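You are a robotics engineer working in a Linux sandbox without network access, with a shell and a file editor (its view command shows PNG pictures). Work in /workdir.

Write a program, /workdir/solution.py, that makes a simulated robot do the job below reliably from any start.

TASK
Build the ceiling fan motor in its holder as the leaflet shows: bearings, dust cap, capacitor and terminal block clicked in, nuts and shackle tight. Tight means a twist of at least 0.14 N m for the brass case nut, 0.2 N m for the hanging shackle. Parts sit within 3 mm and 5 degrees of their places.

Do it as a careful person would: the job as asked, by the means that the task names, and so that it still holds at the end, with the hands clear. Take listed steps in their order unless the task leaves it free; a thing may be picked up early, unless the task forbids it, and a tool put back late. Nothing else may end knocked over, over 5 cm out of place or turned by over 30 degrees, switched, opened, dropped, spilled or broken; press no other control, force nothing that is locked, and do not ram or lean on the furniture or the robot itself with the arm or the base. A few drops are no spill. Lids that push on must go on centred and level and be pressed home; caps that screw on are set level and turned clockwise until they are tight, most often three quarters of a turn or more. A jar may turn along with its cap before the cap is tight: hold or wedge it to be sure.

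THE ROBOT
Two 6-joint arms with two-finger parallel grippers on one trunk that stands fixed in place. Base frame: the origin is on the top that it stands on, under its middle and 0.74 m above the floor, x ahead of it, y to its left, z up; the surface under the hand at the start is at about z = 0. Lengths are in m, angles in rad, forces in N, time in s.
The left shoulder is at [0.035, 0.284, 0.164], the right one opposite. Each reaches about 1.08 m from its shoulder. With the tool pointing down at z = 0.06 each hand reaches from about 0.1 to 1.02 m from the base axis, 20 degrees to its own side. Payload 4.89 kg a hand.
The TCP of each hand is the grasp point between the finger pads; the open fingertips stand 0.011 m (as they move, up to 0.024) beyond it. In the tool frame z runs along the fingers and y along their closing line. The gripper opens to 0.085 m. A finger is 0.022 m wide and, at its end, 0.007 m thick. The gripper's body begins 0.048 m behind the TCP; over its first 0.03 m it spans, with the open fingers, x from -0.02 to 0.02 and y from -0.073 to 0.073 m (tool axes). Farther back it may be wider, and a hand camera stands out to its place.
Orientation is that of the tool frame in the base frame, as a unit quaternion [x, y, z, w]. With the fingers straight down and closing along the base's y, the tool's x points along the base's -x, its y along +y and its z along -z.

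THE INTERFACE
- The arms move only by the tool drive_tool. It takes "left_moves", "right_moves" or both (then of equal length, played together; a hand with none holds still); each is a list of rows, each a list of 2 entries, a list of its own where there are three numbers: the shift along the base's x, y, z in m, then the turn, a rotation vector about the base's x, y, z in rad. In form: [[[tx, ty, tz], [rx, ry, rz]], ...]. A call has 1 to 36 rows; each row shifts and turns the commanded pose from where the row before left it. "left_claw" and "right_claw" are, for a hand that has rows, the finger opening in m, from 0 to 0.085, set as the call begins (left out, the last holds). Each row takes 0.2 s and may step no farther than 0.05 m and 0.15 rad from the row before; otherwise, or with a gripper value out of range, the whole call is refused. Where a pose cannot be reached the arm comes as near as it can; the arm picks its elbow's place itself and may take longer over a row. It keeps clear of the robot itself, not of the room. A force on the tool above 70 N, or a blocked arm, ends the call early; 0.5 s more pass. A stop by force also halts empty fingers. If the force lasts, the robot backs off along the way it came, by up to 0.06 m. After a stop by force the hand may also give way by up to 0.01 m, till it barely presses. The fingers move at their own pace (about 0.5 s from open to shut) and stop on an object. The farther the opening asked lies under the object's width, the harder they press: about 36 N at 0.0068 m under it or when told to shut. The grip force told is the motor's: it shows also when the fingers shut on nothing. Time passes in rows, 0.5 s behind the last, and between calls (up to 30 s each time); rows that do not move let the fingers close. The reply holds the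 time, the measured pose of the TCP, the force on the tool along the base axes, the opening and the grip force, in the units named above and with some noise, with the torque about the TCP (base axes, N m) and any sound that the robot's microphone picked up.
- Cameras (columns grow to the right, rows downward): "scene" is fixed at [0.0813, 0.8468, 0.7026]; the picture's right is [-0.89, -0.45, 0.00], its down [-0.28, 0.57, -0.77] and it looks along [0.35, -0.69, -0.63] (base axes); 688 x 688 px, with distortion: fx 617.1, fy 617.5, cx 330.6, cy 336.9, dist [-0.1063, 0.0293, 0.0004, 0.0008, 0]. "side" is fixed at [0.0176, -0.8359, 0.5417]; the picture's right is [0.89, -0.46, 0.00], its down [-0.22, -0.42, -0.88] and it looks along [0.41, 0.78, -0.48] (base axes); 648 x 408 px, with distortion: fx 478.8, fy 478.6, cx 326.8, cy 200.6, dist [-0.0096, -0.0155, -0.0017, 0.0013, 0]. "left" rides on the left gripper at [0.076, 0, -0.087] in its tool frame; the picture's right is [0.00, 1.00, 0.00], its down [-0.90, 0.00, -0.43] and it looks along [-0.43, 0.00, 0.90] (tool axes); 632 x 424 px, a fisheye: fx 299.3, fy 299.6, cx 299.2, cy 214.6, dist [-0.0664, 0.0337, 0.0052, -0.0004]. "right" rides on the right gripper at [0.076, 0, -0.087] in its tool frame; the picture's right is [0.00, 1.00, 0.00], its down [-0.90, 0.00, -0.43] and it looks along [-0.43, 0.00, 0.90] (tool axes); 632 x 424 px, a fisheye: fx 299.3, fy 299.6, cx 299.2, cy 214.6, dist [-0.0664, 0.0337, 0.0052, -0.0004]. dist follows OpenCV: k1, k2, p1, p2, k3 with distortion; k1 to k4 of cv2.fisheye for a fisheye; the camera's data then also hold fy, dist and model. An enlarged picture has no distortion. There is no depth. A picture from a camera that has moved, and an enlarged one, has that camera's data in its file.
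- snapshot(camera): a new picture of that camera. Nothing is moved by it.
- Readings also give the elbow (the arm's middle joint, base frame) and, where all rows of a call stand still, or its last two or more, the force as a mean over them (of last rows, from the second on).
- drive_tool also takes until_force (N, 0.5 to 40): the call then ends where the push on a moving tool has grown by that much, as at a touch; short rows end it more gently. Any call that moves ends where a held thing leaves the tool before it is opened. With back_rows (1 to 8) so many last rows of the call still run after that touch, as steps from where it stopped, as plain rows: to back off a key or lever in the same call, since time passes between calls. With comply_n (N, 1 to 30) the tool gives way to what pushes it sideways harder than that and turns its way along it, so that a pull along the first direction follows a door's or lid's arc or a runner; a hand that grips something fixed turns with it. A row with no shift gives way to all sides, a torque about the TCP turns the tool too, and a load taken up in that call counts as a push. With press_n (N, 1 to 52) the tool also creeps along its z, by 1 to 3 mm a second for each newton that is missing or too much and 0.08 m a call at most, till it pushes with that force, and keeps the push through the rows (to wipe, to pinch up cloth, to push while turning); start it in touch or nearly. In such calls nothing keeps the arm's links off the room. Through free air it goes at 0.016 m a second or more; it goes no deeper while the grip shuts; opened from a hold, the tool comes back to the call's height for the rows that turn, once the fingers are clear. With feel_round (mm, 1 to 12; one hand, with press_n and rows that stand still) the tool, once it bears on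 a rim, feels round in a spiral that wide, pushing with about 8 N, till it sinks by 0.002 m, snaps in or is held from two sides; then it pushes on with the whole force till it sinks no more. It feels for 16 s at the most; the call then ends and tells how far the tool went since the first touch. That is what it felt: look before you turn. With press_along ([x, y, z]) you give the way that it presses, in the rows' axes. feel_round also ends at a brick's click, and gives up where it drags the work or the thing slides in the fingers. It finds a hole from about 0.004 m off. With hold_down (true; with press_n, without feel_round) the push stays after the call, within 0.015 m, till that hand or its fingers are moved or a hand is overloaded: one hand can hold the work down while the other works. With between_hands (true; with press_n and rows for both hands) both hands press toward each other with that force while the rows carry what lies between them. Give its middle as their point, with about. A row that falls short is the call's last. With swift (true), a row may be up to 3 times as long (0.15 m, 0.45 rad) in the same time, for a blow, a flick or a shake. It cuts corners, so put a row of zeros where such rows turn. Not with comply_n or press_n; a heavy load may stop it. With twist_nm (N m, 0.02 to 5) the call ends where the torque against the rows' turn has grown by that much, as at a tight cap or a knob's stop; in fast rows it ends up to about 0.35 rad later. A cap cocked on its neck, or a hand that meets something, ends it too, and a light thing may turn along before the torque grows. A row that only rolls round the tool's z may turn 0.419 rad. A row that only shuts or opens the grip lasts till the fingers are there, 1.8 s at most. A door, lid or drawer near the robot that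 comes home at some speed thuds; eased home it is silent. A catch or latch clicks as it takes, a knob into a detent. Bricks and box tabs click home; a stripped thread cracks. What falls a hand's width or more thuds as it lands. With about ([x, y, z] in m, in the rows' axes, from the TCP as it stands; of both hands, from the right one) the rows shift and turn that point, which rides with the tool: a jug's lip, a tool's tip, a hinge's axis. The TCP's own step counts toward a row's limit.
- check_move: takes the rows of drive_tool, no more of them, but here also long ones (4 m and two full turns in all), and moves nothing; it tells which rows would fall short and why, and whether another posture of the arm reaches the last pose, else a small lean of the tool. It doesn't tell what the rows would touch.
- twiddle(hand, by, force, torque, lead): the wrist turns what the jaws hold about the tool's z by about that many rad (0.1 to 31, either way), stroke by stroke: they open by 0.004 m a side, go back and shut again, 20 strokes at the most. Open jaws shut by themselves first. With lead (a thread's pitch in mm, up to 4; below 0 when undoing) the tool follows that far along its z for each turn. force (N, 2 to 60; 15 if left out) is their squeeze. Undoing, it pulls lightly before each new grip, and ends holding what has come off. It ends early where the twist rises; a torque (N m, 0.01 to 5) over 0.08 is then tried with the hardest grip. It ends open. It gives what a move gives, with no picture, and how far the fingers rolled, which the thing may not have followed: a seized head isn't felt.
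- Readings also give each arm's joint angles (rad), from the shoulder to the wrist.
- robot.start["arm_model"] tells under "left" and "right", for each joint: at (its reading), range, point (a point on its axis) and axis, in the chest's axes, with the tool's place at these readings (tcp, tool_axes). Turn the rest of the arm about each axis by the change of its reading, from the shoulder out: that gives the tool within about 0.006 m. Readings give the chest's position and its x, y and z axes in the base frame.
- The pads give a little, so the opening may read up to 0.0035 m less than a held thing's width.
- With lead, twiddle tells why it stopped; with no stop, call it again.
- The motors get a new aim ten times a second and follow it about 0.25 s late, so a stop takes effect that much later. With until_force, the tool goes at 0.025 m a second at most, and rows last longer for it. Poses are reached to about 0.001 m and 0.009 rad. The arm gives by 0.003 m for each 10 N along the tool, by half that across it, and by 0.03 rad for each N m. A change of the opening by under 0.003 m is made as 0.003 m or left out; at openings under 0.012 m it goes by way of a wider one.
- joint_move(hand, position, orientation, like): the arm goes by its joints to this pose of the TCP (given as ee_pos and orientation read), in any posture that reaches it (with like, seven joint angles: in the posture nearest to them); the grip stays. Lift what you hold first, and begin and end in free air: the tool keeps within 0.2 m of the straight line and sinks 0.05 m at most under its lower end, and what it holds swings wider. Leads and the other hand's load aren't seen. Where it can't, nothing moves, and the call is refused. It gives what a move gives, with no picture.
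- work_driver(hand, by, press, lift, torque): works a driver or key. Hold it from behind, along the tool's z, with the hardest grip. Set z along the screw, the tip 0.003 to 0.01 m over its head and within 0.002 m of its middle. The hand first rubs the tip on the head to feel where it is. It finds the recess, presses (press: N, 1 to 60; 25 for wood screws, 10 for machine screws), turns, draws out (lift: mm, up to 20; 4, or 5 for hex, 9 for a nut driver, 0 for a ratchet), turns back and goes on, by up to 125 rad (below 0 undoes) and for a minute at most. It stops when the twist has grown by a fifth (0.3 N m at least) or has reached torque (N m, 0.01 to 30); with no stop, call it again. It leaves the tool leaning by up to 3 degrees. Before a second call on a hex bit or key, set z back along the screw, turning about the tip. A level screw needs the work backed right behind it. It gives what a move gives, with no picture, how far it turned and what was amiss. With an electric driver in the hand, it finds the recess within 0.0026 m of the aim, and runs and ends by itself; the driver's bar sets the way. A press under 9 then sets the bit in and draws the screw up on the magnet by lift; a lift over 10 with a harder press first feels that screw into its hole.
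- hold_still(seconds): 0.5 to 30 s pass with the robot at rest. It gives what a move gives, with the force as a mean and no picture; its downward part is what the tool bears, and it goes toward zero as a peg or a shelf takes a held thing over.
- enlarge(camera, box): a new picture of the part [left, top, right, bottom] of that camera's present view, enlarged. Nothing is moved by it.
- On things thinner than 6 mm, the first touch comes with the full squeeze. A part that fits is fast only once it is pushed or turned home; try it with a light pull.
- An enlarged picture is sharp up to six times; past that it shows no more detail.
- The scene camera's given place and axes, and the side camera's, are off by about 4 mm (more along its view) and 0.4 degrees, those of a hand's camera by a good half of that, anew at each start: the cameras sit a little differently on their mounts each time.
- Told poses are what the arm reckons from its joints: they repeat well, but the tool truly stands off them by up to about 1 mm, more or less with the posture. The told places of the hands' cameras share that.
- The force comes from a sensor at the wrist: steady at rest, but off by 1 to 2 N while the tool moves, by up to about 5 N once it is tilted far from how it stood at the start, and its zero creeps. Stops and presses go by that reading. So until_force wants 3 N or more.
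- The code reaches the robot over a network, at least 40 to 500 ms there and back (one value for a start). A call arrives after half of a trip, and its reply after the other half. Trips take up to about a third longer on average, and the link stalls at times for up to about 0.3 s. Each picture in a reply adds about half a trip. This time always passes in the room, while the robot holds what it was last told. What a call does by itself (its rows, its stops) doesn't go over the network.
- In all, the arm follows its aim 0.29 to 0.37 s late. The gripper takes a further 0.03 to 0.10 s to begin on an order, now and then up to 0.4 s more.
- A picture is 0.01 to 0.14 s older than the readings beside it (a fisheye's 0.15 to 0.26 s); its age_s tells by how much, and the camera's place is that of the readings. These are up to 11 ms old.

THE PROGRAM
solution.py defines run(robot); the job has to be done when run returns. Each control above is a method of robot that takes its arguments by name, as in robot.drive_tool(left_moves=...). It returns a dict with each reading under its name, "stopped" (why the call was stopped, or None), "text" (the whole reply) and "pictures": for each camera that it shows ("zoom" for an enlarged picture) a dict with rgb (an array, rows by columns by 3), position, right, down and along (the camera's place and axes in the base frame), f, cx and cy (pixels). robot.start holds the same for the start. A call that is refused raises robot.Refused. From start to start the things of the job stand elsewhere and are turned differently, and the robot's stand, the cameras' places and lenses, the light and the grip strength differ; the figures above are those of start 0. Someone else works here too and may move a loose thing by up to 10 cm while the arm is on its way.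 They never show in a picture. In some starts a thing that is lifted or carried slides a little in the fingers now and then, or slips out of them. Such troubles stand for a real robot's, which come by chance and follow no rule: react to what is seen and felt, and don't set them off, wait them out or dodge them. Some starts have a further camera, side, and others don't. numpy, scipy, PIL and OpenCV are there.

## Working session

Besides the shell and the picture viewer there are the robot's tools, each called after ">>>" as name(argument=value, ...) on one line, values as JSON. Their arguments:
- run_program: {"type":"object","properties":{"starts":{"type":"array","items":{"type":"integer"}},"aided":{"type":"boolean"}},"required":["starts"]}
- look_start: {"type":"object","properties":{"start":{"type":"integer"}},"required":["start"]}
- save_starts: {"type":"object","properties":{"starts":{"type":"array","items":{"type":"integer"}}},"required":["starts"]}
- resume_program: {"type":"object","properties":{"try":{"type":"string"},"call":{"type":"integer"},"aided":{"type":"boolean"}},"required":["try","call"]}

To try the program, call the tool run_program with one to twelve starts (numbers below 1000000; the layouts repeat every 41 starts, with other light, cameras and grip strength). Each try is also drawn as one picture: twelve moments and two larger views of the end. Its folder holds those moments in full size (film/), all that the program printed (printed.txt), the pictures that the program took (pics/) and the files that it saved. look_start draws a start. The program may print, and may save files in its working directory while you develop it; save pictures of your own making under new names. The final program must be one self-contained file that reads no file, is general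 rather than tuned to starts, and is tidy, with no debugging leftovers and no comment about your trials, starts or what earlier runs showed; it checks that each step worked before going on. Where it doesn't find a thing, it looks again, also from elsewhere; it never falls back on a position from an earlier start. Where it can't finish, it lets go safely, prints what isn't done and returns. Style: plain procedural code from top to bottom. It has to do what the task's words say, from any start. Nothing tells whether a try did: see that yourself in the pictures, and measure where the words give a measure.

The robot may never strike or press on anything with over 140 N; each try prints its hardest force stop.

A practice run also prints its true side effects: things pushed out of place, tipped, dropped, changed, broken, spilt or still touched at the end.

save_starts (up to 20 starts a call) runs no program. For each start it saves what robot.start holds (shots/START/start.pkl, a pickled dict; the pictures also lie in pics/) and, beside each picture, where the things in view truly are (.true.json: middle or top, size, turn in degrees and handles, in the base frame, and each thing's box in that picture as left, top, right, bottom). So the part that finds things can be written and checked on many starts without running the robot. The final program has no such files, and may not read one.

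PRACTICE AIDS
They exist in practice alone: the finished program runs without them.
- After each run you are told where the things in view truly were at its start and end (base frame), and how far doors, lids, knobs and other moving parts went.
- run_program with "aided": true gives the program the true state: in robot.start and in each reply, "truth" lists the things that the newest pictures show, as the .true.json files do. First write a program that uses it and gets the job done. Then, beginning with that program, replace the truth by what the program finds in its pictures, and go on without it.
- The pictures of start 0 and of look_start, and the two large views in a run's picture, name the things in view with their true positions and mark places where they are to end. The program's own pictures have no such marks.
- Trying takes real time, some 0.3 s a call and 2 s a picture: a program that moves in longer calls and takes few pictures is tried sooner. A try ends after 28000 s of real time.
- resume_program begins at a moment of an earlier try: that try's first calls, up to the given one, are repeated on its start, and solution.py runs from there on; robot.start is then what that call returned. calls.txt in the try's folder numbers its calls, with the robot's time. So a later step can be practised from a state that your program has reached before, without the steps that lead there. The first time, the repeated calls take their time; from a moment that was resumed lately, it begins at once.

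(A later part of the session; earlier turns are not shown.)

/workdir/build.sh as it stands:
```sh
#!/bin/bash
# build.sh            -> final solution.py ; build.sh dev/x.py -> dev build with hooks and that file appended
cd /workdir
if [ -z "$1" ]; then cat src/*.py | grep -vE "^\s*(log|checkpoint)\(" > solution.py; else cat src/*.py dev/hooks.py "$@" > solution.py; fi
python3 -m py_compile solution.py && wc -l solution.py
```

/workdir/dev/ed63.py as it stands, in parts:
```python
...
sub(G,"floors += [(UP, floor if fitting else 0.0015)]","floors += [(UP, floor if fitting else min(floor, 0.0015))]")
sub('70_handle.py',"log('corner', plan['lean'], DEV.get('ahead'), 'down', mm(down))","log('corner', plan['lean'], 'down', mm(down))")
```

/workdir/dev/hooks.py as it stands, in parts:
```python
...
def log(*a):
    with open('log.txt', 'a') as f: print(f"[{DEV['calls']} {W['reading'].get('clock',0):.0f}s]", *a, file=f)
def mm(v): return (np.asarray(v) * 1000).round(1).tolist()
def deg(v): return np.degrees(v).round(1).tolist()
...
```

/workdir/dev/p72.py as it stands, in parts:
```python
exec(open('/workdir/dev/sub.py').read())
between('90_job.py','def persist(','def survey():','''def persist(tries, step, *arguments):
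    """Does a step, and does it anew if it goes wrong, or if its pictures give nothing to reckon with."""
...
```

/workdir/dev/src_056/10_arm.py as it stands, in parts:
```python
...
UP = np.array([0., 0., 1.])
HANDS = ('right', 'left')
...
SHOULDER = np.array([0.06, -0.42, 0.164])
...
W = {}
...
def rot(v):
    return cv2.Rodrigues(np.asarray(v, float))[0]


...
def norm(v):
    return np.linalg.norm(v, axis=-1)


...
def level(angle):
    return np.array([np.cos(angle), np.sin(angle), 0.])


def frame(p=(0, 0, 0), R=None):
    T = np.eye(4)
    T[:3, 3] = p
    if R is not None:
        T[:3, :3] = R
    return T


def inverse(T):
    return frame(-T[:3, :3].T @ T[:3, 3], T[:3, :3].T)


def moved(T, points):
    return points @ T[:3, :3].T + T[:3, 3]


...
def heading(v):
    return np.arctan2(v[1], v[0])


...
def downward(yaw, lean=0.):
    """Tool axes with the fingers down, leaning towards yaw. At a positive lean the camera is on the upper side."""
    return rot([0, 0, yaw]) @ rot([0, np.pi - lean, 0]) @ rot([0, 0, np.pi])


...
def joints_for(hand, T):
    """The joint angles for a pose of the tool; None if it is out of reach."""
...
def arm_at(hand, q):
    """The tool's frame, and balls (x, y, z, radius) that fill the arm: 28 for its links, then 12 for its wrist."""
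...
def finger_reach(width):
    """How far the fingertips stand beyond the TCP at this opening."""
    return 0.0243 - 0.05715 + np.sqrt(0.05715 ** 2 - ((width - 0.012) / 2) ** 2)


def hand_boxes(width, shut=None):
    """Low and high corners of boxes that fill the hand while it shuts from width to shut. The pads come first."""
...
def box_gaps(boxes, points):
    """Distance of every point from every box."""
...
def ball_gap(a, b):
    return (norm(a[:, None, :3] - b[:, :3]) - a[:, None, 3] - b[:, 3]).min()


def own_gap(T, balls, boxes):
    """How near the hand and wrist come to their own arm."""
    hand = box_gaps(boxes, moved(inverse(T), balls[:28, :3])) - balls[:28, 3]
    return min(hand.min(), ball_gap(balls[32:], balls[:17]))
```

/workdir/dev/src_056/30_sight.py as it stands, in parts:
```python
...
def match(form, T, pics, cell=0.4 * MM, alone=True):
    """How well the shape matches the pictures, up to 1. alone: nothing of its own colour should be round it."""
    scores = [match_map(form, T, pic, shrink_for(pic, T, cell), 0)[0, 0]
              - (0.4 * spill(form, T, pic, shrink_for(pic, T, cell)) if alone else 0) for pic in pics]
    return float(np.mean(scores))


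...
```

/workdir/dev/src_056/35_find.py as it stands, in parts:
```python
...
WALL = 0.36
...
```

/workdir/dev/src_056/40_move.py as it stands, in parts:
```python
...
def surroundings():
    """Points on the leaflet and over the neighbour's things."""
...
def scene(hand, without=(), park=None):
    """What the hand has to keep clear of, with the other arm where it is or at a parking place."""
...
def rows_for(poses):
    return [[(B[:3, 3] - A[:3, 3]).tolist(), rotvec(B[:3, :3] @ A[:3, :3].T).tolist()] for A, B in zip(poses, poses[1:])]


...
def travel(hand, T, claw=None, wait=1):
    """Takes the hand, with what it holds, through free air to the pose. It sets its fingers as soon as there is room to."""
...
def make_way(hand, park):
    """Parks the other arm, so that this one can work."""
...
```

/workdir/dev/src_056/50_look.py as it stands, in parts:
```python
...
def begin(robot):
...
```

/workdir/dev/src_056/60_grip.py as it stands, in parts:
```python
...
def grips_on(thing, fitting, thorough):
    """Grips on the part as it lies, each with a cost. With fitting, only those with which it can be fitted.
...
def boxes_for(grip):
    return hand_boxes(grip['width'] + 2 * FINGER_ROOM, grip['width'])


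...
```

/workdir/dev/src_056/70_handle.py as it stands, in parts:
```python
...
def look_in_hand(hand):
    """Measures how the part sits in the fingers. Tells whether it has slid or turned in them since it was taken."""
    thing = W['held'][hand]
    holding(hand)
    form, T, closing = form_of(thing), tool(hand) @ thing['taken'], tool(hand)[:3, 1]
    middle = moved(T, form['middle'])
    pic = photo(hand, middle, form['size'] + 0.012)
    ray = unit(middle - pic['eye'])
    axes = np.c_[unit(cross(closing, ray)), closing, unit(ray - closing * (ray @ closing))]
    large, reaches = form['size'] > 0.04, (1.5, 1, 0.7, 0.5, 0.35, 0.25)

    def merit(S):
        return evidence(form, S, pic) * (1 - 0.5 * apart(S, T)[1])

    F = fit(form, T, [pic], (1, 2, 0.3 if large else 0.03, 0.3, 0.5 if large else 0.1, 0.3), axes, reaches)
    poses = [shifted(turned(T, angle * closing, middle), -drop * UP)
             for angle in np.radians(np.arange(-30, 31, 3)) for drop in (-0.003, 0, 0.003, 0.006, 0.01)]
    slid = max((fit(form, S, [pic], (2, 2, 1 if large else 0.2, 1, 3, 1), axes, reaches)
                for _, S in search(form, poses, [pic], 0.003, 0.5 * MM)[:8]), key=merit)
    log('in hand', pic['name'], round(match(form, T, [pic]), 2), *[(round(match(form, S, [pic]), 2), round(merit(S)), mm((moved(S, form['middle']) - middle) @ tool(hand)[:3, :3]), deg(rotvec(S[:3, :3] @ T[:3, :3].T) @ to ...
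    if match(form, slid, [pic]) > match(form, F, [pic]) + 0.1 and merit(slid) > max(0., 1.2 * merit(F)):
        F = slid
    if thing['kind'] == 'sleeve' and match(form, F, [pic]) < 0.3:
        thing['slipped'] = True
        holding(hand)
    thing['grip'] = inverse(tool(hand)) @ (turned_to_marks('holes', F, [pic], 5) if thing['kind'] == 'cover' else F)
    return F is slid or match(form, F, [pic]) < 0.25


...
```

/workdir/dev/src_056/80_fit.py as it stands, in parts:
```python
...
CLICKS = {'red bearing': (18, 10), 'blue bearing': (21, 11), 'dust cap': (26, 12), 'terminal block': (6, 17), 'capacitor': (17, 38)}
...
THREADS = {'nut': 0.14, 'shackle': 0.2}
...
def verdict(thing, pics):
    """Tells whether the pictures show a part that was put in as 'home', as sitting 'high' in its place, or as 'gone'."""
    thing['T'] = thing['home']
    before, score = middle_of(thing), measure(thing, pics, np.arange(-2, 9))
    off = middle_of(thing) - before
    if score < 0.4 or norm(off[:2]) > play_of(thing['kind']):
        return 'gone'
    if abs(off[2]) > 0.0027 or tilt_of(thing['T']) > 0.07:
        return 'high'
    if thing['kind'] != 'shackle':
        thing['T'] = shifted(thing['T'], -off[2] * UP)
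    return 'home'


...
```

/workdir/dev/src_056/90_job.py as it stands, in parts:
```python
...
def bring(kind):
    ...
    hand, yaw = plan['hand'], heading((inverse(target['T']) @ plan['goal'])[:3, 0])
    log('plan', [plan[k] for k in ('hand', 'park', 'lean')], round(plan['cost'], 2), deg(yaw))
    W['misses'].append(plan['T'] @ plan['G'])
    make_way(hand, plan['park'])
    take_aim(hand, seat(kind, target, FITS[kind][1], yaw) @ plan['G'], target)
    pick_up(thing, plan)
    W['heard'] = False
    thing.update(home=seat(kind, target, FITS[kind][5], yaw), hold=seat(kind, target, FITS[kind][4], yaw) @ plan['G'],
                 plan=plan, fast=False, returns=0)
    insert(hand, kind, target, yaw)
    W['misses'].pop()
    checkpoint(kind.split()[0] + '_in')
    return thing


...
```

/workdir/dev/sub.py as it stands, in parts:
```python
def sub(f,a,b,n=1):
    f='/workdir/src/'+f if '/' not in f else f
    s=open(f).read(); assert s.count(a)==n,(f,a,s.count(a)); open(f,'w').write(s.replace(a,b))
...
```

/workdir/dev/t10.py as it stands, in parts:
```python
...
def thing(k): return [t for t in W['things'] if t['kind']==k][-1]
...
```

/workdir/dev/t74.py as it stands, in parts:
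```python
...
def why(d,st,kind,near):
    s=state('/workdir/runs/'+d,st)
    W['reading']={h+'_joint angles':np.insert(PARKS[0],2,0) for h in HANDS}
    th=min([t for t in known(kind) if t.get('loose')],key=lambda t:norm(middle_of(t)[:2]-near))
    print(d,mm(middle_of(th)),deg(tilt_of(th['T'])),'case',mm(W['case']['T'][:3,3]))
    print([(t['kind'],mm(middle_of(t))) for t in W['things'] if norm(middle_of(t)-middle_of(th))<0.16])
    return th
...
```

```bash
cd /workdir && python3 - <<'EOF'
exec(open('/workdir/dev/sub.py').read())
sub('70_handle.py',"match(form, F, [pic]) < 0.3:\n        thing['slipped']","match(form, F, [pic]) < 0.45:\n        thing['slipped']")
sub('80_fit.py',"if score < 0.4 or norm(off[:2])","if score < (0.5 if 'bearing' in thing['kind'] else 0.4) or norm(off[:2])")
EOF
ls runs/056_start33 | grep -v "^p[0-9]" | grep -v state; R=056 python3 dev/show.py 3 520 33:250 33:251 33:264; ls runs/056_start33/film | head -20
```

```text
calls.txt
film
film.png
log.txt
pics
printed.txt
solution.py
track.txt
00_0s.png
01_51s.png
02_120s.png
03_274s.png
04_425s.png
05_656s.png
06_966s.png
07_1196s.png
08_1478s.png
09_1918s.png
10_2359s.png
11_2860s.png
```

View /workdir/dev/m.png

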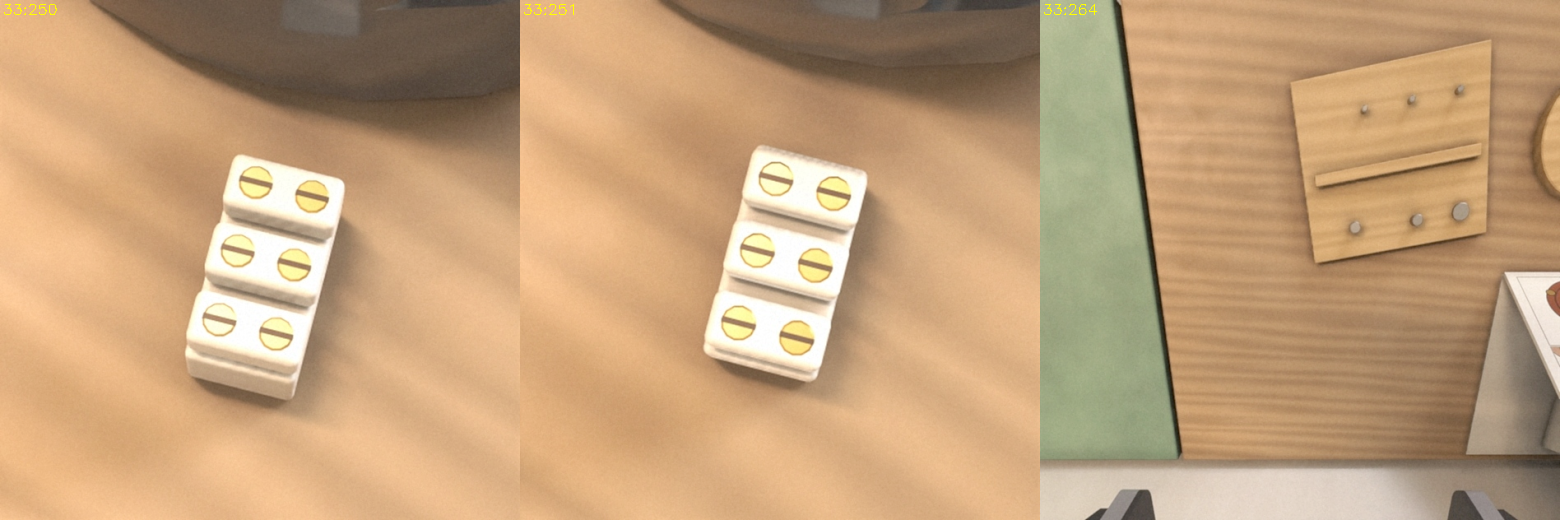

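```bash
cd /workdir && grep -m1 "things" runs/056_start33/log.txt | grep -o "('terminal block'[^)]*)"; cat > dev/t93.py <<'EOF'
__name__='x'; exec(open('/workdir/dev/t74.py').read())
th=why('056_start33','0984','terminal block',(0.16,-0.385))
print(deg(heading(th['T'][:3,0])))
def parts(hand,T,boxes,around):
    q=joints_for(hand,T)
    if q is None: return None
    balls=arm_at(hand,q)[1]; others=around['balls']
    fist=(box_gaps(boxes,moved(inverse(T),others[:,:3]))-others[:,3]).min()
    return dict(own=own_gap(T,balls,boxes)-0.022,fist=fist-0.025,arms=ball_gap(balls[4:],others)-0.025,floor=(balls[20:,2]-balls[20:,3]).min()-0.015,things=(around['tree'].query(balls[20:,:3],distance_upper_bound=0.1)[0]-balls[20:,3]).min()-0.01)
for hand in HANDS:
  for park in range(3):
    around=scene(hand,[th],park); rows=[]
    for g in grips_on(th,False,True):
        T=g['T']@g['G']; p=parts(hand,T,boxes_for(g),around)
        if p: rows.append((min(p.values()),min(p,key=p.get),g['lean'],round(float(np.degrees(heading(T[:3,2])))),mm(g['width']),mm(T[:3,3]),{k:mm(v) for k,v in p.items()}))
    print(hand,park,len(rows))
    for r in sorted(rows,key=lambda r:-r[0])[:3]: print('   ',mm(r[0]),*r[1:])
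EOF
python3 dev/t93.py
```

```text
('terminal block', 0.66, [160.2, -386.0, 8.7])
056_start33 [160.5, -384.6, 8.5] 0.0 case [313.9, 30.8, 0.0]
[('terminal block', [160.5, -384.6, 8.5]), ('shackle', [143.3, -249.2, 13.3])]
105.4
right 0 26
    0.6 own -40 -165 15.4 [172.0, -381.5, 27.5] {'own': 0.6, 'fist': 276.1, 'arms': 119.7, 'floor': 84.0, 'things': inf}
    0.5 own 60 -165 15.4 [174.6, -380.7, 23.2] {'own': 0.5, 'fist': 280.4, 'arms': 130.6, 'floor': 39.2, 'things': 40.8}
    0.5 own -60 -165 15.4 [174.6, -380.7, 23.2] {'own': 0.5, 'fist': 280.4, 'arms': 130.6, 'floor': 39.2, 'things': 40.8}
right 1 26
    0.6 own -40 -165 15.4 [172.0, -381.5, 27.5] {'own': 0.6, 'fist': 276.1, 'arms': 119.7, 'floor': 84.0, 'things': inf}
    0.5 own 60 -165 15.4 [174.6, -380.7, 23.2] {'own': 0.5, 'fist': 280.4, 'arms': 130.6, 'floor': 39.2, 'things': 40.8}
    0.5 own -60 -165 15.4 [174.6, -380.7, 23.2] {'own': 0.5, 'fist': 280.4, 'arms': 130.6, 'floor': 39.2, 'things': 40.8}
right 2 26
    0.6 own -40 -165 15.4 [172.0, -381.5, 27.5] {'own': 0.6, 'fist': 276.1, 'arms': 119.7, 'floor': 84.0, 'things': inf}
    0.5 own 60 -165 15.4 [174.6, -380.7, 23.2] {'own': 0.5, 'fist': 280.4, 'arms': 130.6, 'floor': 39.2, 'things': 40.8}
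    0.5 own -60 -165 15.4 [174.6, -380.7, 23.2] {'own': 0.5, 'fist': 280.4, 'arms': 130.6, 'floor': 39.2, 'things': 40.8}
left 0 123
    -2.5 fist -60 -165 15.4 [174.6, -380.7, 23.2] {'own': 167.1, 'fist': -2.5, 'arms': 16.9, 'floor': 39.2, 'things': 40.8}
    -4.3 fist -60 -165 15.4 [172.9, -381.2, 23.3] {'own': 167.2, 'fist': -4.3, 'arms': 16.0, 'floor': 39.3, 'things': 41.6}
    -4.5 fist -50 -165 15.4 [171.8, -381.5, 25.8] {'own': 164.6, 'fist': -4.5, 'arms': -1.1, 'floor': 63.5, 'things': inf}
left 1 123
    -42.1 fist -60 -165 15.4 [174.6, -380.7, 23.2] {'own': 167.1, 'fist': -42.1, 'arms': -14.1, 'floor': 39.2, 'things': 40.8}
    -43.0 fist -60 -165 15.4 [172.9, -381.2, 23.3] {'own': 167.2, 'fist': -43.0, 'arms': -15.5, 'floor': 39.3, 'things': 41.6}
    -50.7 arms -40 -75 30.0 [157.5, -373.8, 26.8] {'own': 116.5, 'fist': -49.1, 'arms': -50.7, 'floor': 69.8, 'things': inf}
left 2 123
    -2.5 fist 60 -165 15.4 [174.6, -380.7, 23.2] {'own': 167.1, 'fist': -2.5, 'arms': 16.9, 'floor': 39.2, 'things': 40.8}
    -2.5 fist -60 -165 15.4 [174.6, -380.7, 23.2] {'own': 167.1, 'fist': -2.5, 'arms': 16.9, 'floor': 39.2, 'things': 40.8}
    -4.3 fist 60 -165 15.4 [172.9, -381.2, 23.3] {'own': 167.2, 'fist': -4.3, 'arms': 16.0, 'floor': 39.3, 'things': 41.6}
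```

```bash
cd /workdir && cat dev/drag.py; sed -n 1,94p src/50_look.py; grep -rn "check_move" dev/*.py | head -5; grep -n "stopped on its way" -B8 runs/056_start33/log.txt | cut -c1-420 | head -40
```

```text
def run(robot):
    begin(robot)
    try:
        persist(3, survey)
        for kind,near in (('nut',(0.21,0.03)),('nut',(0.22,-0.38)),('spacer',None),('sleeve',None),('capacitor',None),('terminal block',None),('shackle',None),('red bearing',None)):
            try:
                th=min(known(kind),key=lambda t:norm(middle_of(t)[:2]-(near or (0,0))))
                if not confirmed(th,kind): continue
                m=middle_of(th); r=drag_out(th); log('dragged',r,force_on('right'),force_on('left'))
                th['chosen']=3; th=locate(kind); log('moved by',mm(middle_of(th)-m), 'plan', plan_move(th) is not None); th['chosen']=0
            except Trouble as e: log('TROUBLE',e)
    except Exception: log('FATAL', traceback.format_exc())


# ---------------------------------------------------------------- looking round

SEARCH_ORDER = [['cover'], ['canopy'], ['stator'], ['rotor ring'], ['carrier plate'],
                ['blue bearing', 'red bearing', 'dust cap'], ['washer'],
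                ['capacitor', 'shackle', 'terminal block', 'sleeve', 'spacer', 'nut']]
KEYED = ('cover', 'carrier plate', 'terminal block', 'shackle')
PIECE_OF = {'shaft': ('stator',), 'stud': ('case',), 'stud in washer': ('case', 'washer')}
BRASS = ('nut', 'spacer')
REVERSIBLE = ('red bearing', 'blue bearing', 'spacer', 'sleeve', 'washer')


def begin(robot):
    W.clear()
    W.update(robot=robot, reading=robot.start, shapes=build_shapes(), things=[], held={}, bench={}, aim={}, lens={},
             pictured={}, misread={}, mount={}, offset={}, parked={}, last_seen=np.zeros(3), heard=False, upset=False,
             misses=[], awkward=[], perches=[], layers={}, taken=0, surroundings=np.array([[2., 0, 0]]), wall=0.64)
    for hand in HANDS:
        W['misread'][hand], W['mount'][hand], W['offset'][hand], W['parked'][hand] = [], np.eye(4), np.zeros(3), None
        W['lens'][hand] = (robot.start if hand in robot.start['pictures'] else call('snapshot', camera=hand))['pictures'][hand]
        note_camera(hand, W['lens'][hand])


def measure_bench(hand, pics):
    tone = np.vstack([tones(pic['rgb'][::4, ::4]).reshape(-1, 3) for pic in pics])
    W['bench'][hand] = np.median(tone[(tone[:, 1] > 0.1) & (tone[:, 2] > 0.1)], 0)
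    W['layers'].clear()


def from_above(hand, x, y):
    """A wide picture of the bench round this place, in a list that is empty if the hand cannot get there."""
    leans = (0.35, 0.55, 0.15) if x < 0.33 else (0., 0.2, 0.4)
    poses = [view_pose(downward(np.pi + yaw, lean), np.array([x - 0.07 * (lean == 0), y, z]), 0, 0)
             for z in (0.41, 0.37) for yaw in (0, 0.5, -0.5) for lean in leans]
    return [photo(hand, (x, y, 0), 0.2)] if first_free(hand, poses) else []


def spot_case(hand):
    """Finds the case roughly."""
    for x, y in ((0.36, -0.03), (0.42, -0.2), (0.42, 0.15)):
        for pic in from_above(hand, x, y):
            measure_bench(hand, [pic])
            W.pop('case', None)
            for thing in find(['case'], [pic], []):
                if thing['score'] > 0.45:
                    return dict(thing, T=frame(thing['T'][:3, 3] * (1, 1, 0), rot(heading(thing['T'][:3, 0]) * UP)))
    raise Trouble('the case is nowhere to be seen')


def find_holder():
    """Finds the case in its holder, and measures on it the cameras' mounts and how the two arms' readings differ."""
    cases = {}
    for hand in HANDS:
        if W['aim'][hand][0, 3] > 0.5:
            glide(hand, shifted(W['aim'][hand], (0.5 - W['aim'][hand][0, 3], 0, 0.02)), 0.03)
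    for hand in HANDS:
        make_way(hand, 1)
        W['case'] = spot_case(hand)
        W['surroundings'], W['wall'] = surroundings(), W['case']['T'][0, 3] + WALL
        middle, pics = W['case']['T'][:3, 3] + 0.03 * UP, []
        for height, yaw in ((0.21, 0), (0.1, 0), (0.1, 2.2), (0.1, -2.2), (0.21, -1.6), (0.21, 1.6)):
            if first_free(hand, [frame(middle + height * UP + aside * MIRROR[hand], downward(np.pi + yaw * share))
                                 for aside in np.outer((0, 0.04), (1, -1, 0)) for share in (1, 0.8, 0.6, 0.4)]):
                pics.append(photo(hand, middle, 0.092))
        if len(pics) < 4:
            raise Trouble(f'the {hand} hand cannot get round the case')
        cases[hand] = measure_mount(hand, pics)
    middle = np.mean([T[:3, 3] for T in cases.values()], 0) * [1, 1, 0]
    for hand in HANDS:
        W['offset'][hand] = W['offset'][hand] + middle - cases[hand][:3, 3]
        W['aim'][hand] = shifted(W['aim'][hand], middle - cases[hand][:3, 3])
    W['case']['T'] = frame(middle, rot(np.mean([heading(T[:3, 0]) for T in cases.values()]) * UP))
    W['things'] = [W['case'], dict(kind='holder', T=W['case']['T'])]
    W['surroundings'], W['wall'] = surroundings(), middle[0] + WALL


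def survey_places():
    """Each hand's places for pictures from above that together show the whole bench."""
    x, y, _ = W['case']['T'][:3, 3]
    return [(hand, ahead, y + columns[i]) for hand, columns in (('left', (0.05, 0.3)), ('right', (-0.17, -0.4)))
            for ahead, i in ((0.22, 0), (x + 0.15, 0), (x + 0.2, 1), (0.27, 1))]


def survey_pictures():
    pics = []
    for hand in HANDS[::-1]:
        make_way(hand, 1)
        taken = [pic for place in survey_places() if place[0] == hand for pic in from_above(*place)]
        measure_bench(hand, taken)
        pics += taken
    return pics


dev/e1.py:16:    print(robot.check_move(right_moves=[[[-0.1, -0.2, -0.3], [0, 0, 0]]])['text'])
dev/e12.py:39:        log(robot.check_move(left_moves=rows_for([B, shifted(P, 0.015 * UP), P]))['text']); DEV['calls'] += 1
dev/e3.py:33:        print(p, robot.check_move(right_moves=[[(np.array(p) + [0, 0, .13] - pose('right')[0]).tolist(), [0, 0, 0]], [[0, 0, -.13], [0, 0, 0]]])['text'])
dev/e4.py:37:        out.append((T, g, robot.check_move(right_moves=rows)['text']))
30-[101 312s] == checkpoint red real 380s cpu 51s
31-[106 326s] inspect rotor ring -> rotor ring p035 0.75 [281.7, 410.5, 10.0] moved 1.2 tilt 0.0 
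32-[106 326s] located rotor ring 35 0.75 [281.7, 410.5, 10.0] 0.0
33-[106 326s] plan ['left', 0, 20] 1.49 -60.0
34-[110 335s] sight case p037 0.79 [-0.3, 0.6, 0.0] [0.0, -0.0, 0.7]
35-[112 341s] hover rotor ring p039 [0.81 0.81] here [-0.7, 0.3, 0.1] [0.4, -0.0, -0.0] best [-0.7, 0.3, 0.1]
36-[114 348s] gripped [0.2, -0.2, -0.1] width 11.5 12.4 34.8 [0.  1.6 2.7]
37-[116 351s]    drive_tool {} -> ['stopped in row 4 (left hand): the held thing left the tool; the commanded pose is now the measured one'] [296.7, 357.7, 158.2] F [-0.1, 0.3, -0.9] M [-0.08, 0.06, -0.02] w 0.0
38:[116 351s] TROUBLE the left hand stopped on its way: stopped in row 4 (left hand): the held thing left the tool; the commanded pose is now the measured one 
--
76-[227 600s] found again rotor ring 0.77 [315.6, 29.8, 44.1] 0.7
77-[231 618s] inspect rotor ring -> rotor ring p082 0.55 [315.5, 30.6, 44.4] moved 1.0 tilt 0.0 
78-[231 618s] located rotor ring 82 0.55 [315.5, 30.6, 44.4] 0.0
79-[231 618s] plan ['left', 1, 30] 3.21 120.0
80-[235 626s] sight case p084 0.79 [0.2, 1.1, 0.1] [0.0, -0.0, -0.5]
81-[237 634s] hover rotor ring p086 [0.63 0.63] here [0.7, 0.6, 0.1] [-0.3, 0.0, -0.1] best [0.7, 0.6, 0.1]
82-[240 642s] gripped [-0.2, 0.4, 0.6] width 11.2 12.4 34.9 [-1.1 -0.9  4.3]
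83-[242 647s]    drive_tool {} -> ['stopped in row 9 (left hand): the held thing left the tool; the commanded pose is now the measured one'] [300.2, 46.9, 145.0] F [0.2, -0.4, 0.1] M [0.07, 0.05, 0.07] w 0.0
84:[242 647s] TROUBLE the left hand stopped on its way: stopped in row 9 (left hand): the held thing left the tool; the commanded pose is now the measured one 
--
86-[251 664s] found again rotor ring 0.64 [315.0, 29.9, 44.2] 0.7
87-[255 681s] inspect rotor ring -> rotor ring p091 0.48 [315.5, 30.2, 44.4] moved 0.6 tilt 0.0 
88-[255 681s] located rotor ring 91 0.48 [315.5, 30.2, 44.4] 0.0
89-[255 681s] plan ['left', 1, 30] 3.62 -105.0
90-[259 689s] sight case p093 0.69 [0.3, -1.2, -0.1] [-0.0, 0.0, 0.4]
91-[261 698s] hover rotor ring p095 [0.51 0.51] here [-0.5, 0.7, 0.2] [0.1, -0.2, 0.1] best [-0.6, 0.7, 0.0]
92-[263 704s] gripped [0.2, -0.3, 0.6] width 10.8 12.4 34.5 [-1.8  2.  -0.4]
93-[265 708s]    drive_tool {} -> ['stopped in row 3 (left hand): the held thing left the tool; the commanded pose is now the measured one'] [264.9, 39.9, 159.0] F [-0.9, 1.1, -1.9] M [-0.28, -0.03, 0.08] w 0.0
94:[265 708s] TROUBLE the left hand stopped on its way: stopped in row 3 (left hand): the held thing left the tool; the commanded pose is now the measured one 
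--
419-[871 2384s] height after press 0.8 True
420-[876 2391s] sight blue bearing p218 0.93 [-0.0, 0.9, 0.7] [-0.3, 0.5, 0.0]
421-[876 2391s] == checkpoint blue real 2612s cpu 177s
422-[880 2398s] inspect dust cap -> dust cap p220 0.84 [85.6, -257.0, 6.0] moved 1.0 tilt 0.0 
423-[880 2398s] located dust cap 220 0.84 [85.6, -257.0, 6.0] 0.0
424-[884 2405s] inspect shackle -> shackle p222 0.58 [143.3, -249.2, 13.3] moved 2.4 tilt 90.0 
425-[884 2405s] plan ['right', 0, 60] 1.89 -105.0
426-[888 2414s] sight shaft p224 0.75 [0.0, -0.2, -1.2] [-0.2, -0.3, -0.0]
427:[891 2436s] TROUBLE the right hand stopped on its way: None 
428-[891 2436s] == checkpoint recovered real 2644s cpu 182s
```

```bash
cd /workdir && sed -n '36,125p' runs/056_start33/log.txt | cut -c1-210; sed -n '427,445p' runs/056_start33/log.txt | cut -c1-300
```

```text
[114 348s] gripped [0.2, -0.2, -0.1] width 11.5 12.4 34.8 [0.  1.6 2.7]
[116 351s]    drive_tool {} -> ['stopped in row 4 (left hand): the held thing left the tool; the commanded pose is now the measured one'] [296.7, 357.7, 158.2] F [-0.1, 0.3, -0.9] M [-0.08, 0.06, -0.02] w 0.0
[116 351s] TROUBLE the left hand stopped on its way: stopped in row 4 (left hand): the held thing left the tool; the commanded pose is now the measured one 
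[121 365s] found near rotor ring 0.89 [285.8, 402.4, 9.6]
[121 365s] == checkpoint recovered real 414s cpu 53s
[125 372s] inspect rotor ring -> rotor ring p041 0.8 [286.5, 402.0, 10.0] moved 0.9 tilt 0.0 
[125 372s] located rotor ring 41 0.8 [286.5, 402.0, 10.0] 0.0
[125 372s] plan ['left', 1, 20] 1.49 -105.0
[129 381s] sight case p043 0.8 [0.0, 0.1, 0.0] [-0.0, 0.0, 0.0]
[131 388s] hover rotor ring p045 [0.81 0.81] here [-0.7, 0.1, 0.1] [0.4, 0.2, 0.1] best [-0.8, 0.2, 0.1]
[133 395s] gripped [0.7, 0.1, 0.3] width 12.0 12.4 34.2 [-1.5  1.4  1.3]
[136 403s] in hand p046 0.26 (0.23, 15, [-0.1, 0.0, 0.3], [0.3, 0.6, 0.1]) (0.33, 60, [-2.8, 2.4, 9.7], [0.5, 1.3, 0.1])
[139 409s] slid to 46.5 [ 0.9 -0.3 -0.7]
[140 417s]    drive_tool {'press_n': 8, 'feel_round': 3, 'press_along': [0, 0, -1]} -> ['the left tool went since the first touch: [0.0008, 0.001, -0.0045]', 'stopped in row 4 (left hand): the held thing left t
[140 417s] felt [0.8, 1.1, -4.3]
[141 420s] slid to 35.0 [ 0.3 -0.6  1.1]
[141 420s] TROUBLE the rotor ring has left the fingers 
[144 425s] == checkpoint recovered real 463s cpu 55s
[148 432s] sight rotor ring p047 0.49 [0.4, -0.4, 0.1] [0.0, -1.0, -0.0]
[148 432s] second look home
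[152 438s] inspect rotor ring -> rotor ring p049 0.53 [314.7, 30.3, 44.2] moved 0.3 tilt 0.0 
[152 438s] located rotor ring 49 0.53 [314.7, 30.3, 44.2] 0.0
[152 438s] plan ['left', 1, 30] 2.87 -105.0
[156 446s] sight case p051 0.79 [0.6, -0.1, 0.2] [0.0, -0.0, 0.8]
[158 450s] hover rotor ring p053 [0.85 0.85] here [0.2, 0.8, 0.2] [0.2, -0.4, -0.0] best [0.2, 0.8, 0.2]
[161 458s] gripped [-0.1, 0.2, 1.0] width 11.2 12.4 34.7 [-0.2 -2.6  9.4]
[164 461s] in hand p054 0.22 (0.23, 11, [-0.4, 0.1, -0.1], [0.1, 0.1, 0.0]) (0.33, 49, [-4.8, 2.1, 9.2], [0.2, -14.3, 0.2])
[166 466s]    drive_tool {} -> ['stopped in row 4 (left hand): the held thing left the tool; the commanded pose is now the measured one'] [282.3, -9.7, 83.4] F [-0.2, -0.6, 0.8] M [0.0, -0.08, -0.04] w 0.0
[167 468s] slid to 44.1 [ 0.1 -0.6  1.5]
[168 470s] slid to 44.1 [ 0.5 -0.8  1.3]
[168 470s] TROUBLE the rotor ring has left the fingers 
[171 476s] == checkpoint recovered real 511s cpu 59s
[175 482s] sight rotor ring p055 0.62 [0.5, 0.1, 0.5] [0.4, -0.5, -0.1]
[175 482s] second look home
[179 489s] inspect rotor ring -> rotor ring p057 0.5 [315.4, 30.7, 44.3] moved 0.4 tilt 0.0 
[179 489s] located rotor ring 57 0.5 [315.4, 30.7, 44.3] 0.0
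[179 489s] drag rotor ring 0.31 left 0.0 [264.5, 26.7, 54.3] [33.8, -9.1, 0.0]
[179 489s] TROUBLE the fingers have no room at the rotor ring 
[179 489s] == checkpoint recovered real 528s cpu 64s
[196 531s] things [('cover', 0.86, [368.2, 245.0, 18.1]), ('canopy', 0.8, [155.4, 194.3, 35.2]), ('carrier plate', 0.78, [120.1, 6.3, 13.8]), ('blue bearing', 0.94, [275.6, -213.5, 5.5]), ('dust cap', 0.84, [84
[227 600s] found again rotor ring 0.77 [315.6, 29.8, 44.1] 0.7
[231 618s] inspect rotor ring -> rotor ring p082 0.55 [315.5, 30.6, 44.4] moved 1.0 tilt 0.0 
[231 618s] located rotor ring 82 0.55 [315.5, 30.6, 44.4] 0.0
[231 618s] plan ['left', 1, 30] 3.21 120.0
[235 626s] sight case p084 0.79 [0.2, 1.1, 0.1] [0.0, -0.0, -0.5]
[237 634s] hover rotor ring p086 [0.63 0.63] here [0.7, 0.6, 0.1] [-0.3, 0.0, -0.1] best [0.7, 0.6, 0.1]
[240 642s] gripped [-0.2, 0.4, 0.6] width 11.2 12.4 34.9 [-1.1 -0.9  4.3]
[242 647s]    drive_tool {} -> ['stopped in row 9 (left hand): the held thing left the tool; the commanded pose is now the measured one'] [300.2, 46.9, 145.0] F [0.2, -0.4, 0.1] M [0.07, 0.05, 0.07] w 0.0
[242 647s] TROUBLE the left hand stopped on its way: stopped in row 9 (left hand): the held thing left the tool; the commanded pose is now the measured one 
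[245 656s] == checkpoint recovered real 673s cpu 95s
[251 664s] found again rotor ring 0.64 [315.0, 29.9, 44.2] 0.7
[255 681s] inspect rotor ring -> rotor ring p091 0.48 [315.5, 30.2, 44.4] moved 0.6 tilt 0.0 
[255 681s] located rotor ring 91 0.48 [315.5, 30.2, 44.4] 0.0
[255 681s] plan ['left', 1, 30] 3.62 -105.0
[259 689s] sight case p093 0.69 [0.3, -1.2, -0.1] [-0.0, 0.0, 0.4]
[261 698s] hover rotor ring p095 [0.51 0.51] here [-0.5, 0.7, 0.2] [0.1, -0.2, 0.1] best [-0.6, 0.7, 0.0]
[263 704s] gripped [0.2, -0.3, 0.6] width 10.8 12.4 34.5 [-1.8  2.  -0.4]
[265 708s]    drive_tool {} -> ['stopped in row 3 (left hand): the held thing left the tool; the commanded pose is now the measured one'] [264.9, 39.9, 159.0] F [-0.9, 1.1, -1.9] M [-0.28, -0.03, 0.08] w 0.0
[265 708s] TROUBLE the left hand stopped on its way: stopped in row 3 (left hand): the held thing left the tool; the commanded pose is now the measured one 
[266 710s] == checkpoint recovered real 728s cpu 109s
[270 718s] sight rotor ring p096 0.26 [0.1, 0.3, -0.3] [0.2, 0.5, -0.1]
[270 718s] second look gone
[274 724s] inspect rotor ring -> rotor ring p098 0.81 [302.1, 31.0, 52.1] moved 15.7 tilt 18.2 
[274 724s] located rotor ring 98 0.81 [302.1, 31.0, 52.1] 18.2
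[274 724s] plan ['left', 1, 0] 1.43 135.0
[278 736s] sight case p100 0.76 [-1.4, -1.4, -0.3] [0.0, 0.0, -0.7]
[280 746s] hover rotor ring p102 [0.8  0.81] here [0.5, -0.5, 0.2] [0.1, 0.3, -1.1] best [0.5, -0.5, 0.2]
[282 752s] gripped [-0.2, -0.2, -0.1] width 12.0 12.4 34.8 [ 0.4  2.3 -0.1]
[285 762s] in hand p103 0.54 (0.66, 223, [0.7, 0.5, 0.8], [0.5, -0.7, 0.0]) (0.73, 254, [0.7, 1.0, 2.5], [0.9, 0.0, 0.1])
[287 770s] slid to 35.0 [ 0.3  0.3 -3.2]
[287 770s] == checkpoint rotor_in real 779s cpu 113s
[293 779s] sight rotor ring p104 0.72 [0.5, -0.4, 0.2] [-0.1, -0.2, 0.1]
[293 779s] == checkpoint rotor real 787s cpu 113s
[318 846s] found again stator 0.57 [377.6, -131.7, 82.0] 0.2
[322 860s] inspect stator -> stator p118 0.57 [377.6, -131.1, 82.5] moved 0.8 tilt 0.0 
[322 860s] located stator 118 0.57 [377.6, -131.1, 82.5] 0.0
[322 860s] plan ['right', 1, 0] 0.42 135.0
[326 868s] sight case p120 0.74 [0.6, -0.8, -0.1] [0.0, -0.0, -0.5]
[328 877s] hover stator p122 [0.61 0.62] here [0.4, 0.5, -0.2] [-0.0, 0.0, -0.0] best [0.4, 0.5, -0.2]
[330 884s] gripped [-0.1, -0.2, -0.2] width 9.6 9.8 34.1 [ 0.4 -0.6  0.3]
[333 893s] in hand p123 0.56 (0.61, 117, [-0.4, 0.6, -0.2], [0.1, -0.3, 0.0]) (0.62, 119, [-0.3, 0.7, -0.4], [0.1, -0.4, 0.2])
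[335 903s] slid to 22.0 [ 0.3 -0.6 -5.3]
[335 903s] == checkpoint stator_in real 900s cpu 143s
[341 912s] sight stator p124 0.6 [-0.1, 0.0, -1.1] [-0.1, -0.0, 0.1]
[341 912s] == checkpoint stator real 907s cpu 144s
[345 921s] inspect spacer -> spacer p126 0.85 [396.6, -378.7, 7.0] moved 0.2 tilt 0.0 
[345 921s] located spacer 126 0.85 [396.6, -378.7, 7.0] 0.0
[345 921s] plan ['right', 1, 50] 1.79 135.0
[349 929s] sight shaft p128 0.64 [-0.2, -0.6, -0.6] [-0.1, -0.3, 0.0]
[351 938s] hover spacer p130 [0.88 0.88] here [0.1, -0.1, 0.1] [-0.1, 0.1, 0.1] best [0.1, -0.1, 0.1]
[891 2436s] TROUBLE the right hand stopped on its way: None 
[891 2436s] == checkpoint recovered real 2644s cpu 182s
[898 2469s] inspect dust cap -> dust cap p226 0.86 [85.7, -256.9, 6.0] moved 0.2 tilt 0.0 
[898 2469s] located dust cap 226 0.86 [85.7, -256.9, 6.0] 0.0
[902 2475s] inspect shackle -> shackle p228 0.57 [143.6, -248.7, 13.3] moved 0.6 tilt 90.0 
[902 2475s] plan ['right', 0, 60] 2.89 -105.0
[906 2484s] sight shaft p230 0.74 [-0.2, -0.0, -0.9] [-0.2, -0.2, -0.1]
[909 2511s] TROUBLE the right hand stopped on its way: None 
[909 2511s] == checkpoint recovered real 2691s cpu 188s
[914 2525s] inspect dust cap -> dust cap p232 0.86 [85.5, -257.0, 6.0] moved 0.2 tilt 0.0 
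[914 2525s] located dust cap 232 0.86 [85.5, -257.0, 6.0] 0.0
[918 2532s] inspect shackle -> shackle p234 0.58 [143.3, -249.2, 13.3] moved 0.6 tilt 90.0 
[918 2532s] plan ['right', 0, 60] 4.02 -105.0
[922 2542s] sight shaft p236 0.76 [-0.1, -0.0, 0.5] [-0.3, -0.2, -0.2]
[927 2575s] hover dust cap p238 [0.89 0.89] here [0.4, 0.3, -0.4] [0.1, 0.1, 0.4] best [0.4, 0.3, -0.4]
[930 2583s] gripped [0.4, 0.0, 0.1] width 49.2 50.0 35.5 [ 1.6 -1.6  2.1]
[938 2635s] in hand p239 0.74 (0.82, 96, [0.6, 0.2, 0.5], [-0.0, 0.0, -0.1]) (0.86, 97, [-1.8, 0.2, 2.6], [0.0, 0.8, 0.0])
[941 2650s] slid to 77.2 [-0.7 -0.5  1.1]
[941 2650s] == checkpoint dust_in real 2799s cpu 197s
```

```bash
cd /workdir && python3 - <<'EOF'
exec(open('/workdir/dev/sub.py').read())
sub('90_job.py',"plan=plan, fast=False, returns=0)","plan=plan, fast=kind not in (*THREADS, *CLICKS), returns=0)")
EOF
cat > dev/base.py <<'EOF'
def run(robot):
    begin(robot)
    W['case']=dict(kind='case',T=frame((0.314,0.031,0)))
    W['things']=[W['case']]
    W['surroundings'], W['wall'] = surroundings(), 0.314 + WALL
    try:
      for hand,park in (('right',1),('left',0)):
        make_way(hand,park)
        for az,lean,flip in ((15,50,0),(15,40,0),(15,60,0),(15,60,1),(50,55,0),(-20,55,0),(80,55,0)):
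            out=level(np.radians(az)); R=downward(np.radians(az+180),np.radians(lean))
            if flip: R=R@rot(np.pi*UP)
            def P(r,z): return frame(SHOULDER*(1,1,0)+r*out+z*UP-R@(0,0,finger_reach(0.024)),R)
            try: travel(hand,P(0.15,0.075),claw=0.024)
            except Trouble as e: log(hand,az,lean,flip,'no travel',e); continue
            rs=np.arange(0.15,0.069,-0.004)
            poses=[W['aim'][hand],P(0.15,0.04),P(0.15,0.012)]+[P(r,0.012) for r in rs]
            around=scene(hand); b=hand_boxes(0.024)
            gaps=[]
            for T in poses[3:]:
                q=joints_for(hand,T)
                if q is None: gaps.append(None); continue
                balls=arm_at(hand,q)[1]
                gaps.append(round(1000*(own_gap(T,balls,b) if hand=='right' else (box_gaps(b,moved(inverse(T),around['balls'][:,:3]))-around['balls'][:,3]).min())))
            t=robot.check_move(**{hand+'_moves':rows_for(poses)})['text']
            log(hand,az,lean,flip,list(zip(range(3,40),gaps)),t[:700])
    except Exception: log('FATAL', traceback.format_exc())
EOF
./build.sh dev/go2.py dev/base.py
```

```text
2772 solution.py
```

>>> run_program(starts=[33])

```text
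start 33: the program ran to its end; ended at 64 s after 24 calls; force stops 0; side effects: none; picture: runs/057_start33/film.png
truly, at the start (base frame, m): bright rotor ring middle [0.282, 0.41, 0.01], turned -95.0 degrees; rewound stator middle [0.378, -0.131, 0.082], turned -80.0 degrees; brass spacer middle [0.397, -0.379, 0.007], turned -145.0 degrees; small copper-brown cover middle [0.368, 0.244, 0.019], turned -91.0 degrees; case washer middle [0.393, -0.245, 0.021], turned -80.0 degrees; case washer middle [0.401, -0.29, 0.021], turned -80.0 degrees; case washer middle [0.408, -0.336, 0.021], turned -80.0 degrees; blue carrier plate middle [0.121, 0.007, 0.014], turned 89.0 degrees; black rubber sleeve middle [0.157, -0.166, 0.014], turned 93.0 degrees; copper-brown canopy middle [0.157, 0.195, 0.034], turned 71.0 degrees; red-sealed bearing middle [0.225, -0.273, 0.005], turned 10.0 degrees; brass case nut middle [0.278, -0.316, 0.01], turned -57.0 degrees; brass case nut middle [0.438, -0.25, 0.022], turned 6.0 degrees; brass case nut middle [0.252, -0.076, 0.01], turned 9.0 degrees; blue-sealed bearing middle [0.277, -0.213, 0.006], turned -38.0 degrees; steel dust cap middle [0.086, -0.257, 0.006], turned -75.0 degrees
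truly, at the end (base frame, m): bright rotor ring middle [0.282, 0.41, 0.01], turned -95.0 degrees; rewound stator middle [0.378, -0.131, 0.082], turned -80.0 degrees; brass spacer middle [0.397, -0.379, 0.007], turned -145.0 degrees; small copper-brown cover middle [0.368, 0.244, 0.019], turned -91.0 degrees; case washer middle [0.393, -0.245, 0.021], turned -80.0 degrees; case washer middle [0.401, -0.29, 0.021], turned -80.0 degrees; case washer middle [0.408, -0.336, 0.021], turned -80.0 degrees; blue carrier plate middle [0.121, 0.007, 0.014], turned 89.0 degrees; black rubber sleeve middle [0.157, -0.166, 0.014], turned 93.0 degrees; copper-brown canopy middle [0.157, 0.195, 0.034], turned 71.0 degrees; red-sealed bearing middle [0.225, -0.273, 0.005], turned 10.0 degrees; brass case nut middle [0.278, -0.316, 0.01], turned -57.0 degrees; brass case nut middle [0.438, -0.25, 0.022], turned 6.0 degrees; brass case nut middle [0.252, -0.076, 0.01], turned 9.0 degrees; blue-sealed bearing middle [0.277, -0.213, 0.006], turned -38.0 degrees; steel dust cap middle [0.086, -0.257, 0.006], turned -75.0 degrees
```

```bash
cd /workdir && cat runs/057_start33/log.txt | sed -E 's/\(([0-9]+), (-?[0-9]+|None)\),?/\1:\2/g' | cut -c1-700
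```

```text
[3 14s] right 15 50 0 [3:71 4:67 5:64 6:60 7:56 8:52 9:48 10:44 11:40 12:36 13:32 14:28 15:24 16:20 17:16 18:12 19:8 20:4 21:0 22:-4 23:-8] right hand would fall short: row 19, 20, 21, 22, 23 (row 19: the arm would meet the robot's body; short by 0.004 m and 0.0 rad; no clear posture reaches the last pose from here)
[4 16s] right 15 40 0 [3:54 4:50 5:46 6:42 7:38 8:34 9:29 10:25 11:21 12:17 13:13 14:9 15:5 16:1 17:-3 18:-6 19:-10 20:-14 21:-17 22:-20 23:-24] right hand would fall short: row 18, 19, 20, 21, 22, 23 (row 18: the arm would meet the robot's body; short by 0.004 m and 0.0 rad; no clear posture reaches the last pose from here)
[5 19s] right 15 60 0 [3:73 4:69 5:65 6:61 7:57 8:53 9:49 10:45 11:41 12:37 13:33 14:29 15:25 16:21 17:17 18:13 19:9 20:5 21:2 22:-2 23:-6] right hand would fall short: row 21, 22, 23 (row 21: the arm would meet the robot's body; short by 0.004 m and 0.0 rad; no clear posture reaches the last pose from here)
[5 19s] right 15 60 1 no travel no clear way for the right hand
[6 22s] right 50 55 0 [3:72 4:68 5:64 6:60 7:56 8:52 9:48 10:44 11:40 12:36 13:32 14:28 15:24 16:21 17:17 18:13 19:9 20:5 21:1 22:-3 23:-7] right hand would fall short: row 19, 20, 21, 22, 23 (row 19: the arm would meet the robot's body; short by 0.004 m and 0.0 rad; no clear posture reaches the last pose from here)
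[7 26s] right -20 55 0 [3:72 4:68 5:64 6:60 7:56 8:52 9:48 10:44 11:40 12:36 13:32 14:28 15:24 16:21 17:17 18:13 19:9 20:5 21:1 22:-3 23:-7] right hand would fall short: row 19, 20, 21, 22, 23 (row 19: the arm would meet the robot's body; short by 0.004 m and 0.0 rad; no clear posture reaches the last pose from here)
[8 31s] right 80 55 0 [3:72 4:68 5:64 6:60 7:56 8:52 9:48 10:44 11:40 12:36 13:32 14:28 15:24 16:21 17:17 18:13 19:9 20:5 21:1 22:-3 23:-7] right hand would fall short: row 20, 21, 22, 23 (row 20: the arm would meet the robot's body; short by 0.003 m and 0.0 rad; no clear posture reaches the last pose from here)
[11 50s] left 15 50 0 [3:42 4:39 5:36 6:34 7:31 8:29 9:26 10:22 11:19 12:16 13:13 14:10 15:7 16:4 17:2 18:-1 19:-3 20:-5 21:-8 22:-12 23:-15] left hand would fall short: row 19, 20, 21, 22, 23 (row 19: the arm would meet the robot's body; short by 0.004 m and 0.0 rad; no clear posture reaches the last pose from here)
[12 52s] left 15 40 0 [3:25 4:21 5:18 6:15 7:12 8:9 9:6 10:3 11:1 12:-2 13:-4 14:-6 15:-9 16:-13 17:-16 18:-19 19:-22 20:-25 21:-28 22:-31 23:-33] left hand would fall short: row 18, 19, 20, 21, 22, 23 (row 18: the arm would meet the robot's body; short by 0.004 m and 0.0 rad; no clear posture reaches the last pose from here)
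[13 55s] left 15 60 0 [3:61 4:58 5:55 6:52 7:49 8:46 9:43 10:40 11:37 12:35 13:32 14:29 15:25 16:21 17:17 18:13 19:9 20:5 21:2 22:-2 23:-6] left hand would fall short: row 20, 21, 22, 23 (row 20: the arm would meet the robot's body; short by 0.004 m and 0.0 rad; no clear posture reaches the last pose from here)
[14 64s] left 15 60 1 [3:73 4:69 5:65 6:61 7:57 8:53 9:49 10:45 11:41 12:37 13:33 14:29 15:25 16:21 17:17 18:13 19:9 20:5 21:2 22:-2 23:-6] left hand would fall short: row 20, 21, 22, 23 (row 20: the arm would meet the robot's body; short by 0.004 m and 0.0 rad; no clear posture reaches the last pose from here)
[14 64s] left 50 55 0 no travel no clear way for the left hand
[14 64s] left -20 55 0 no travel no clear way for the left hand
[14 64s] left 80 55 0 no travel no clear way for the left hand
```

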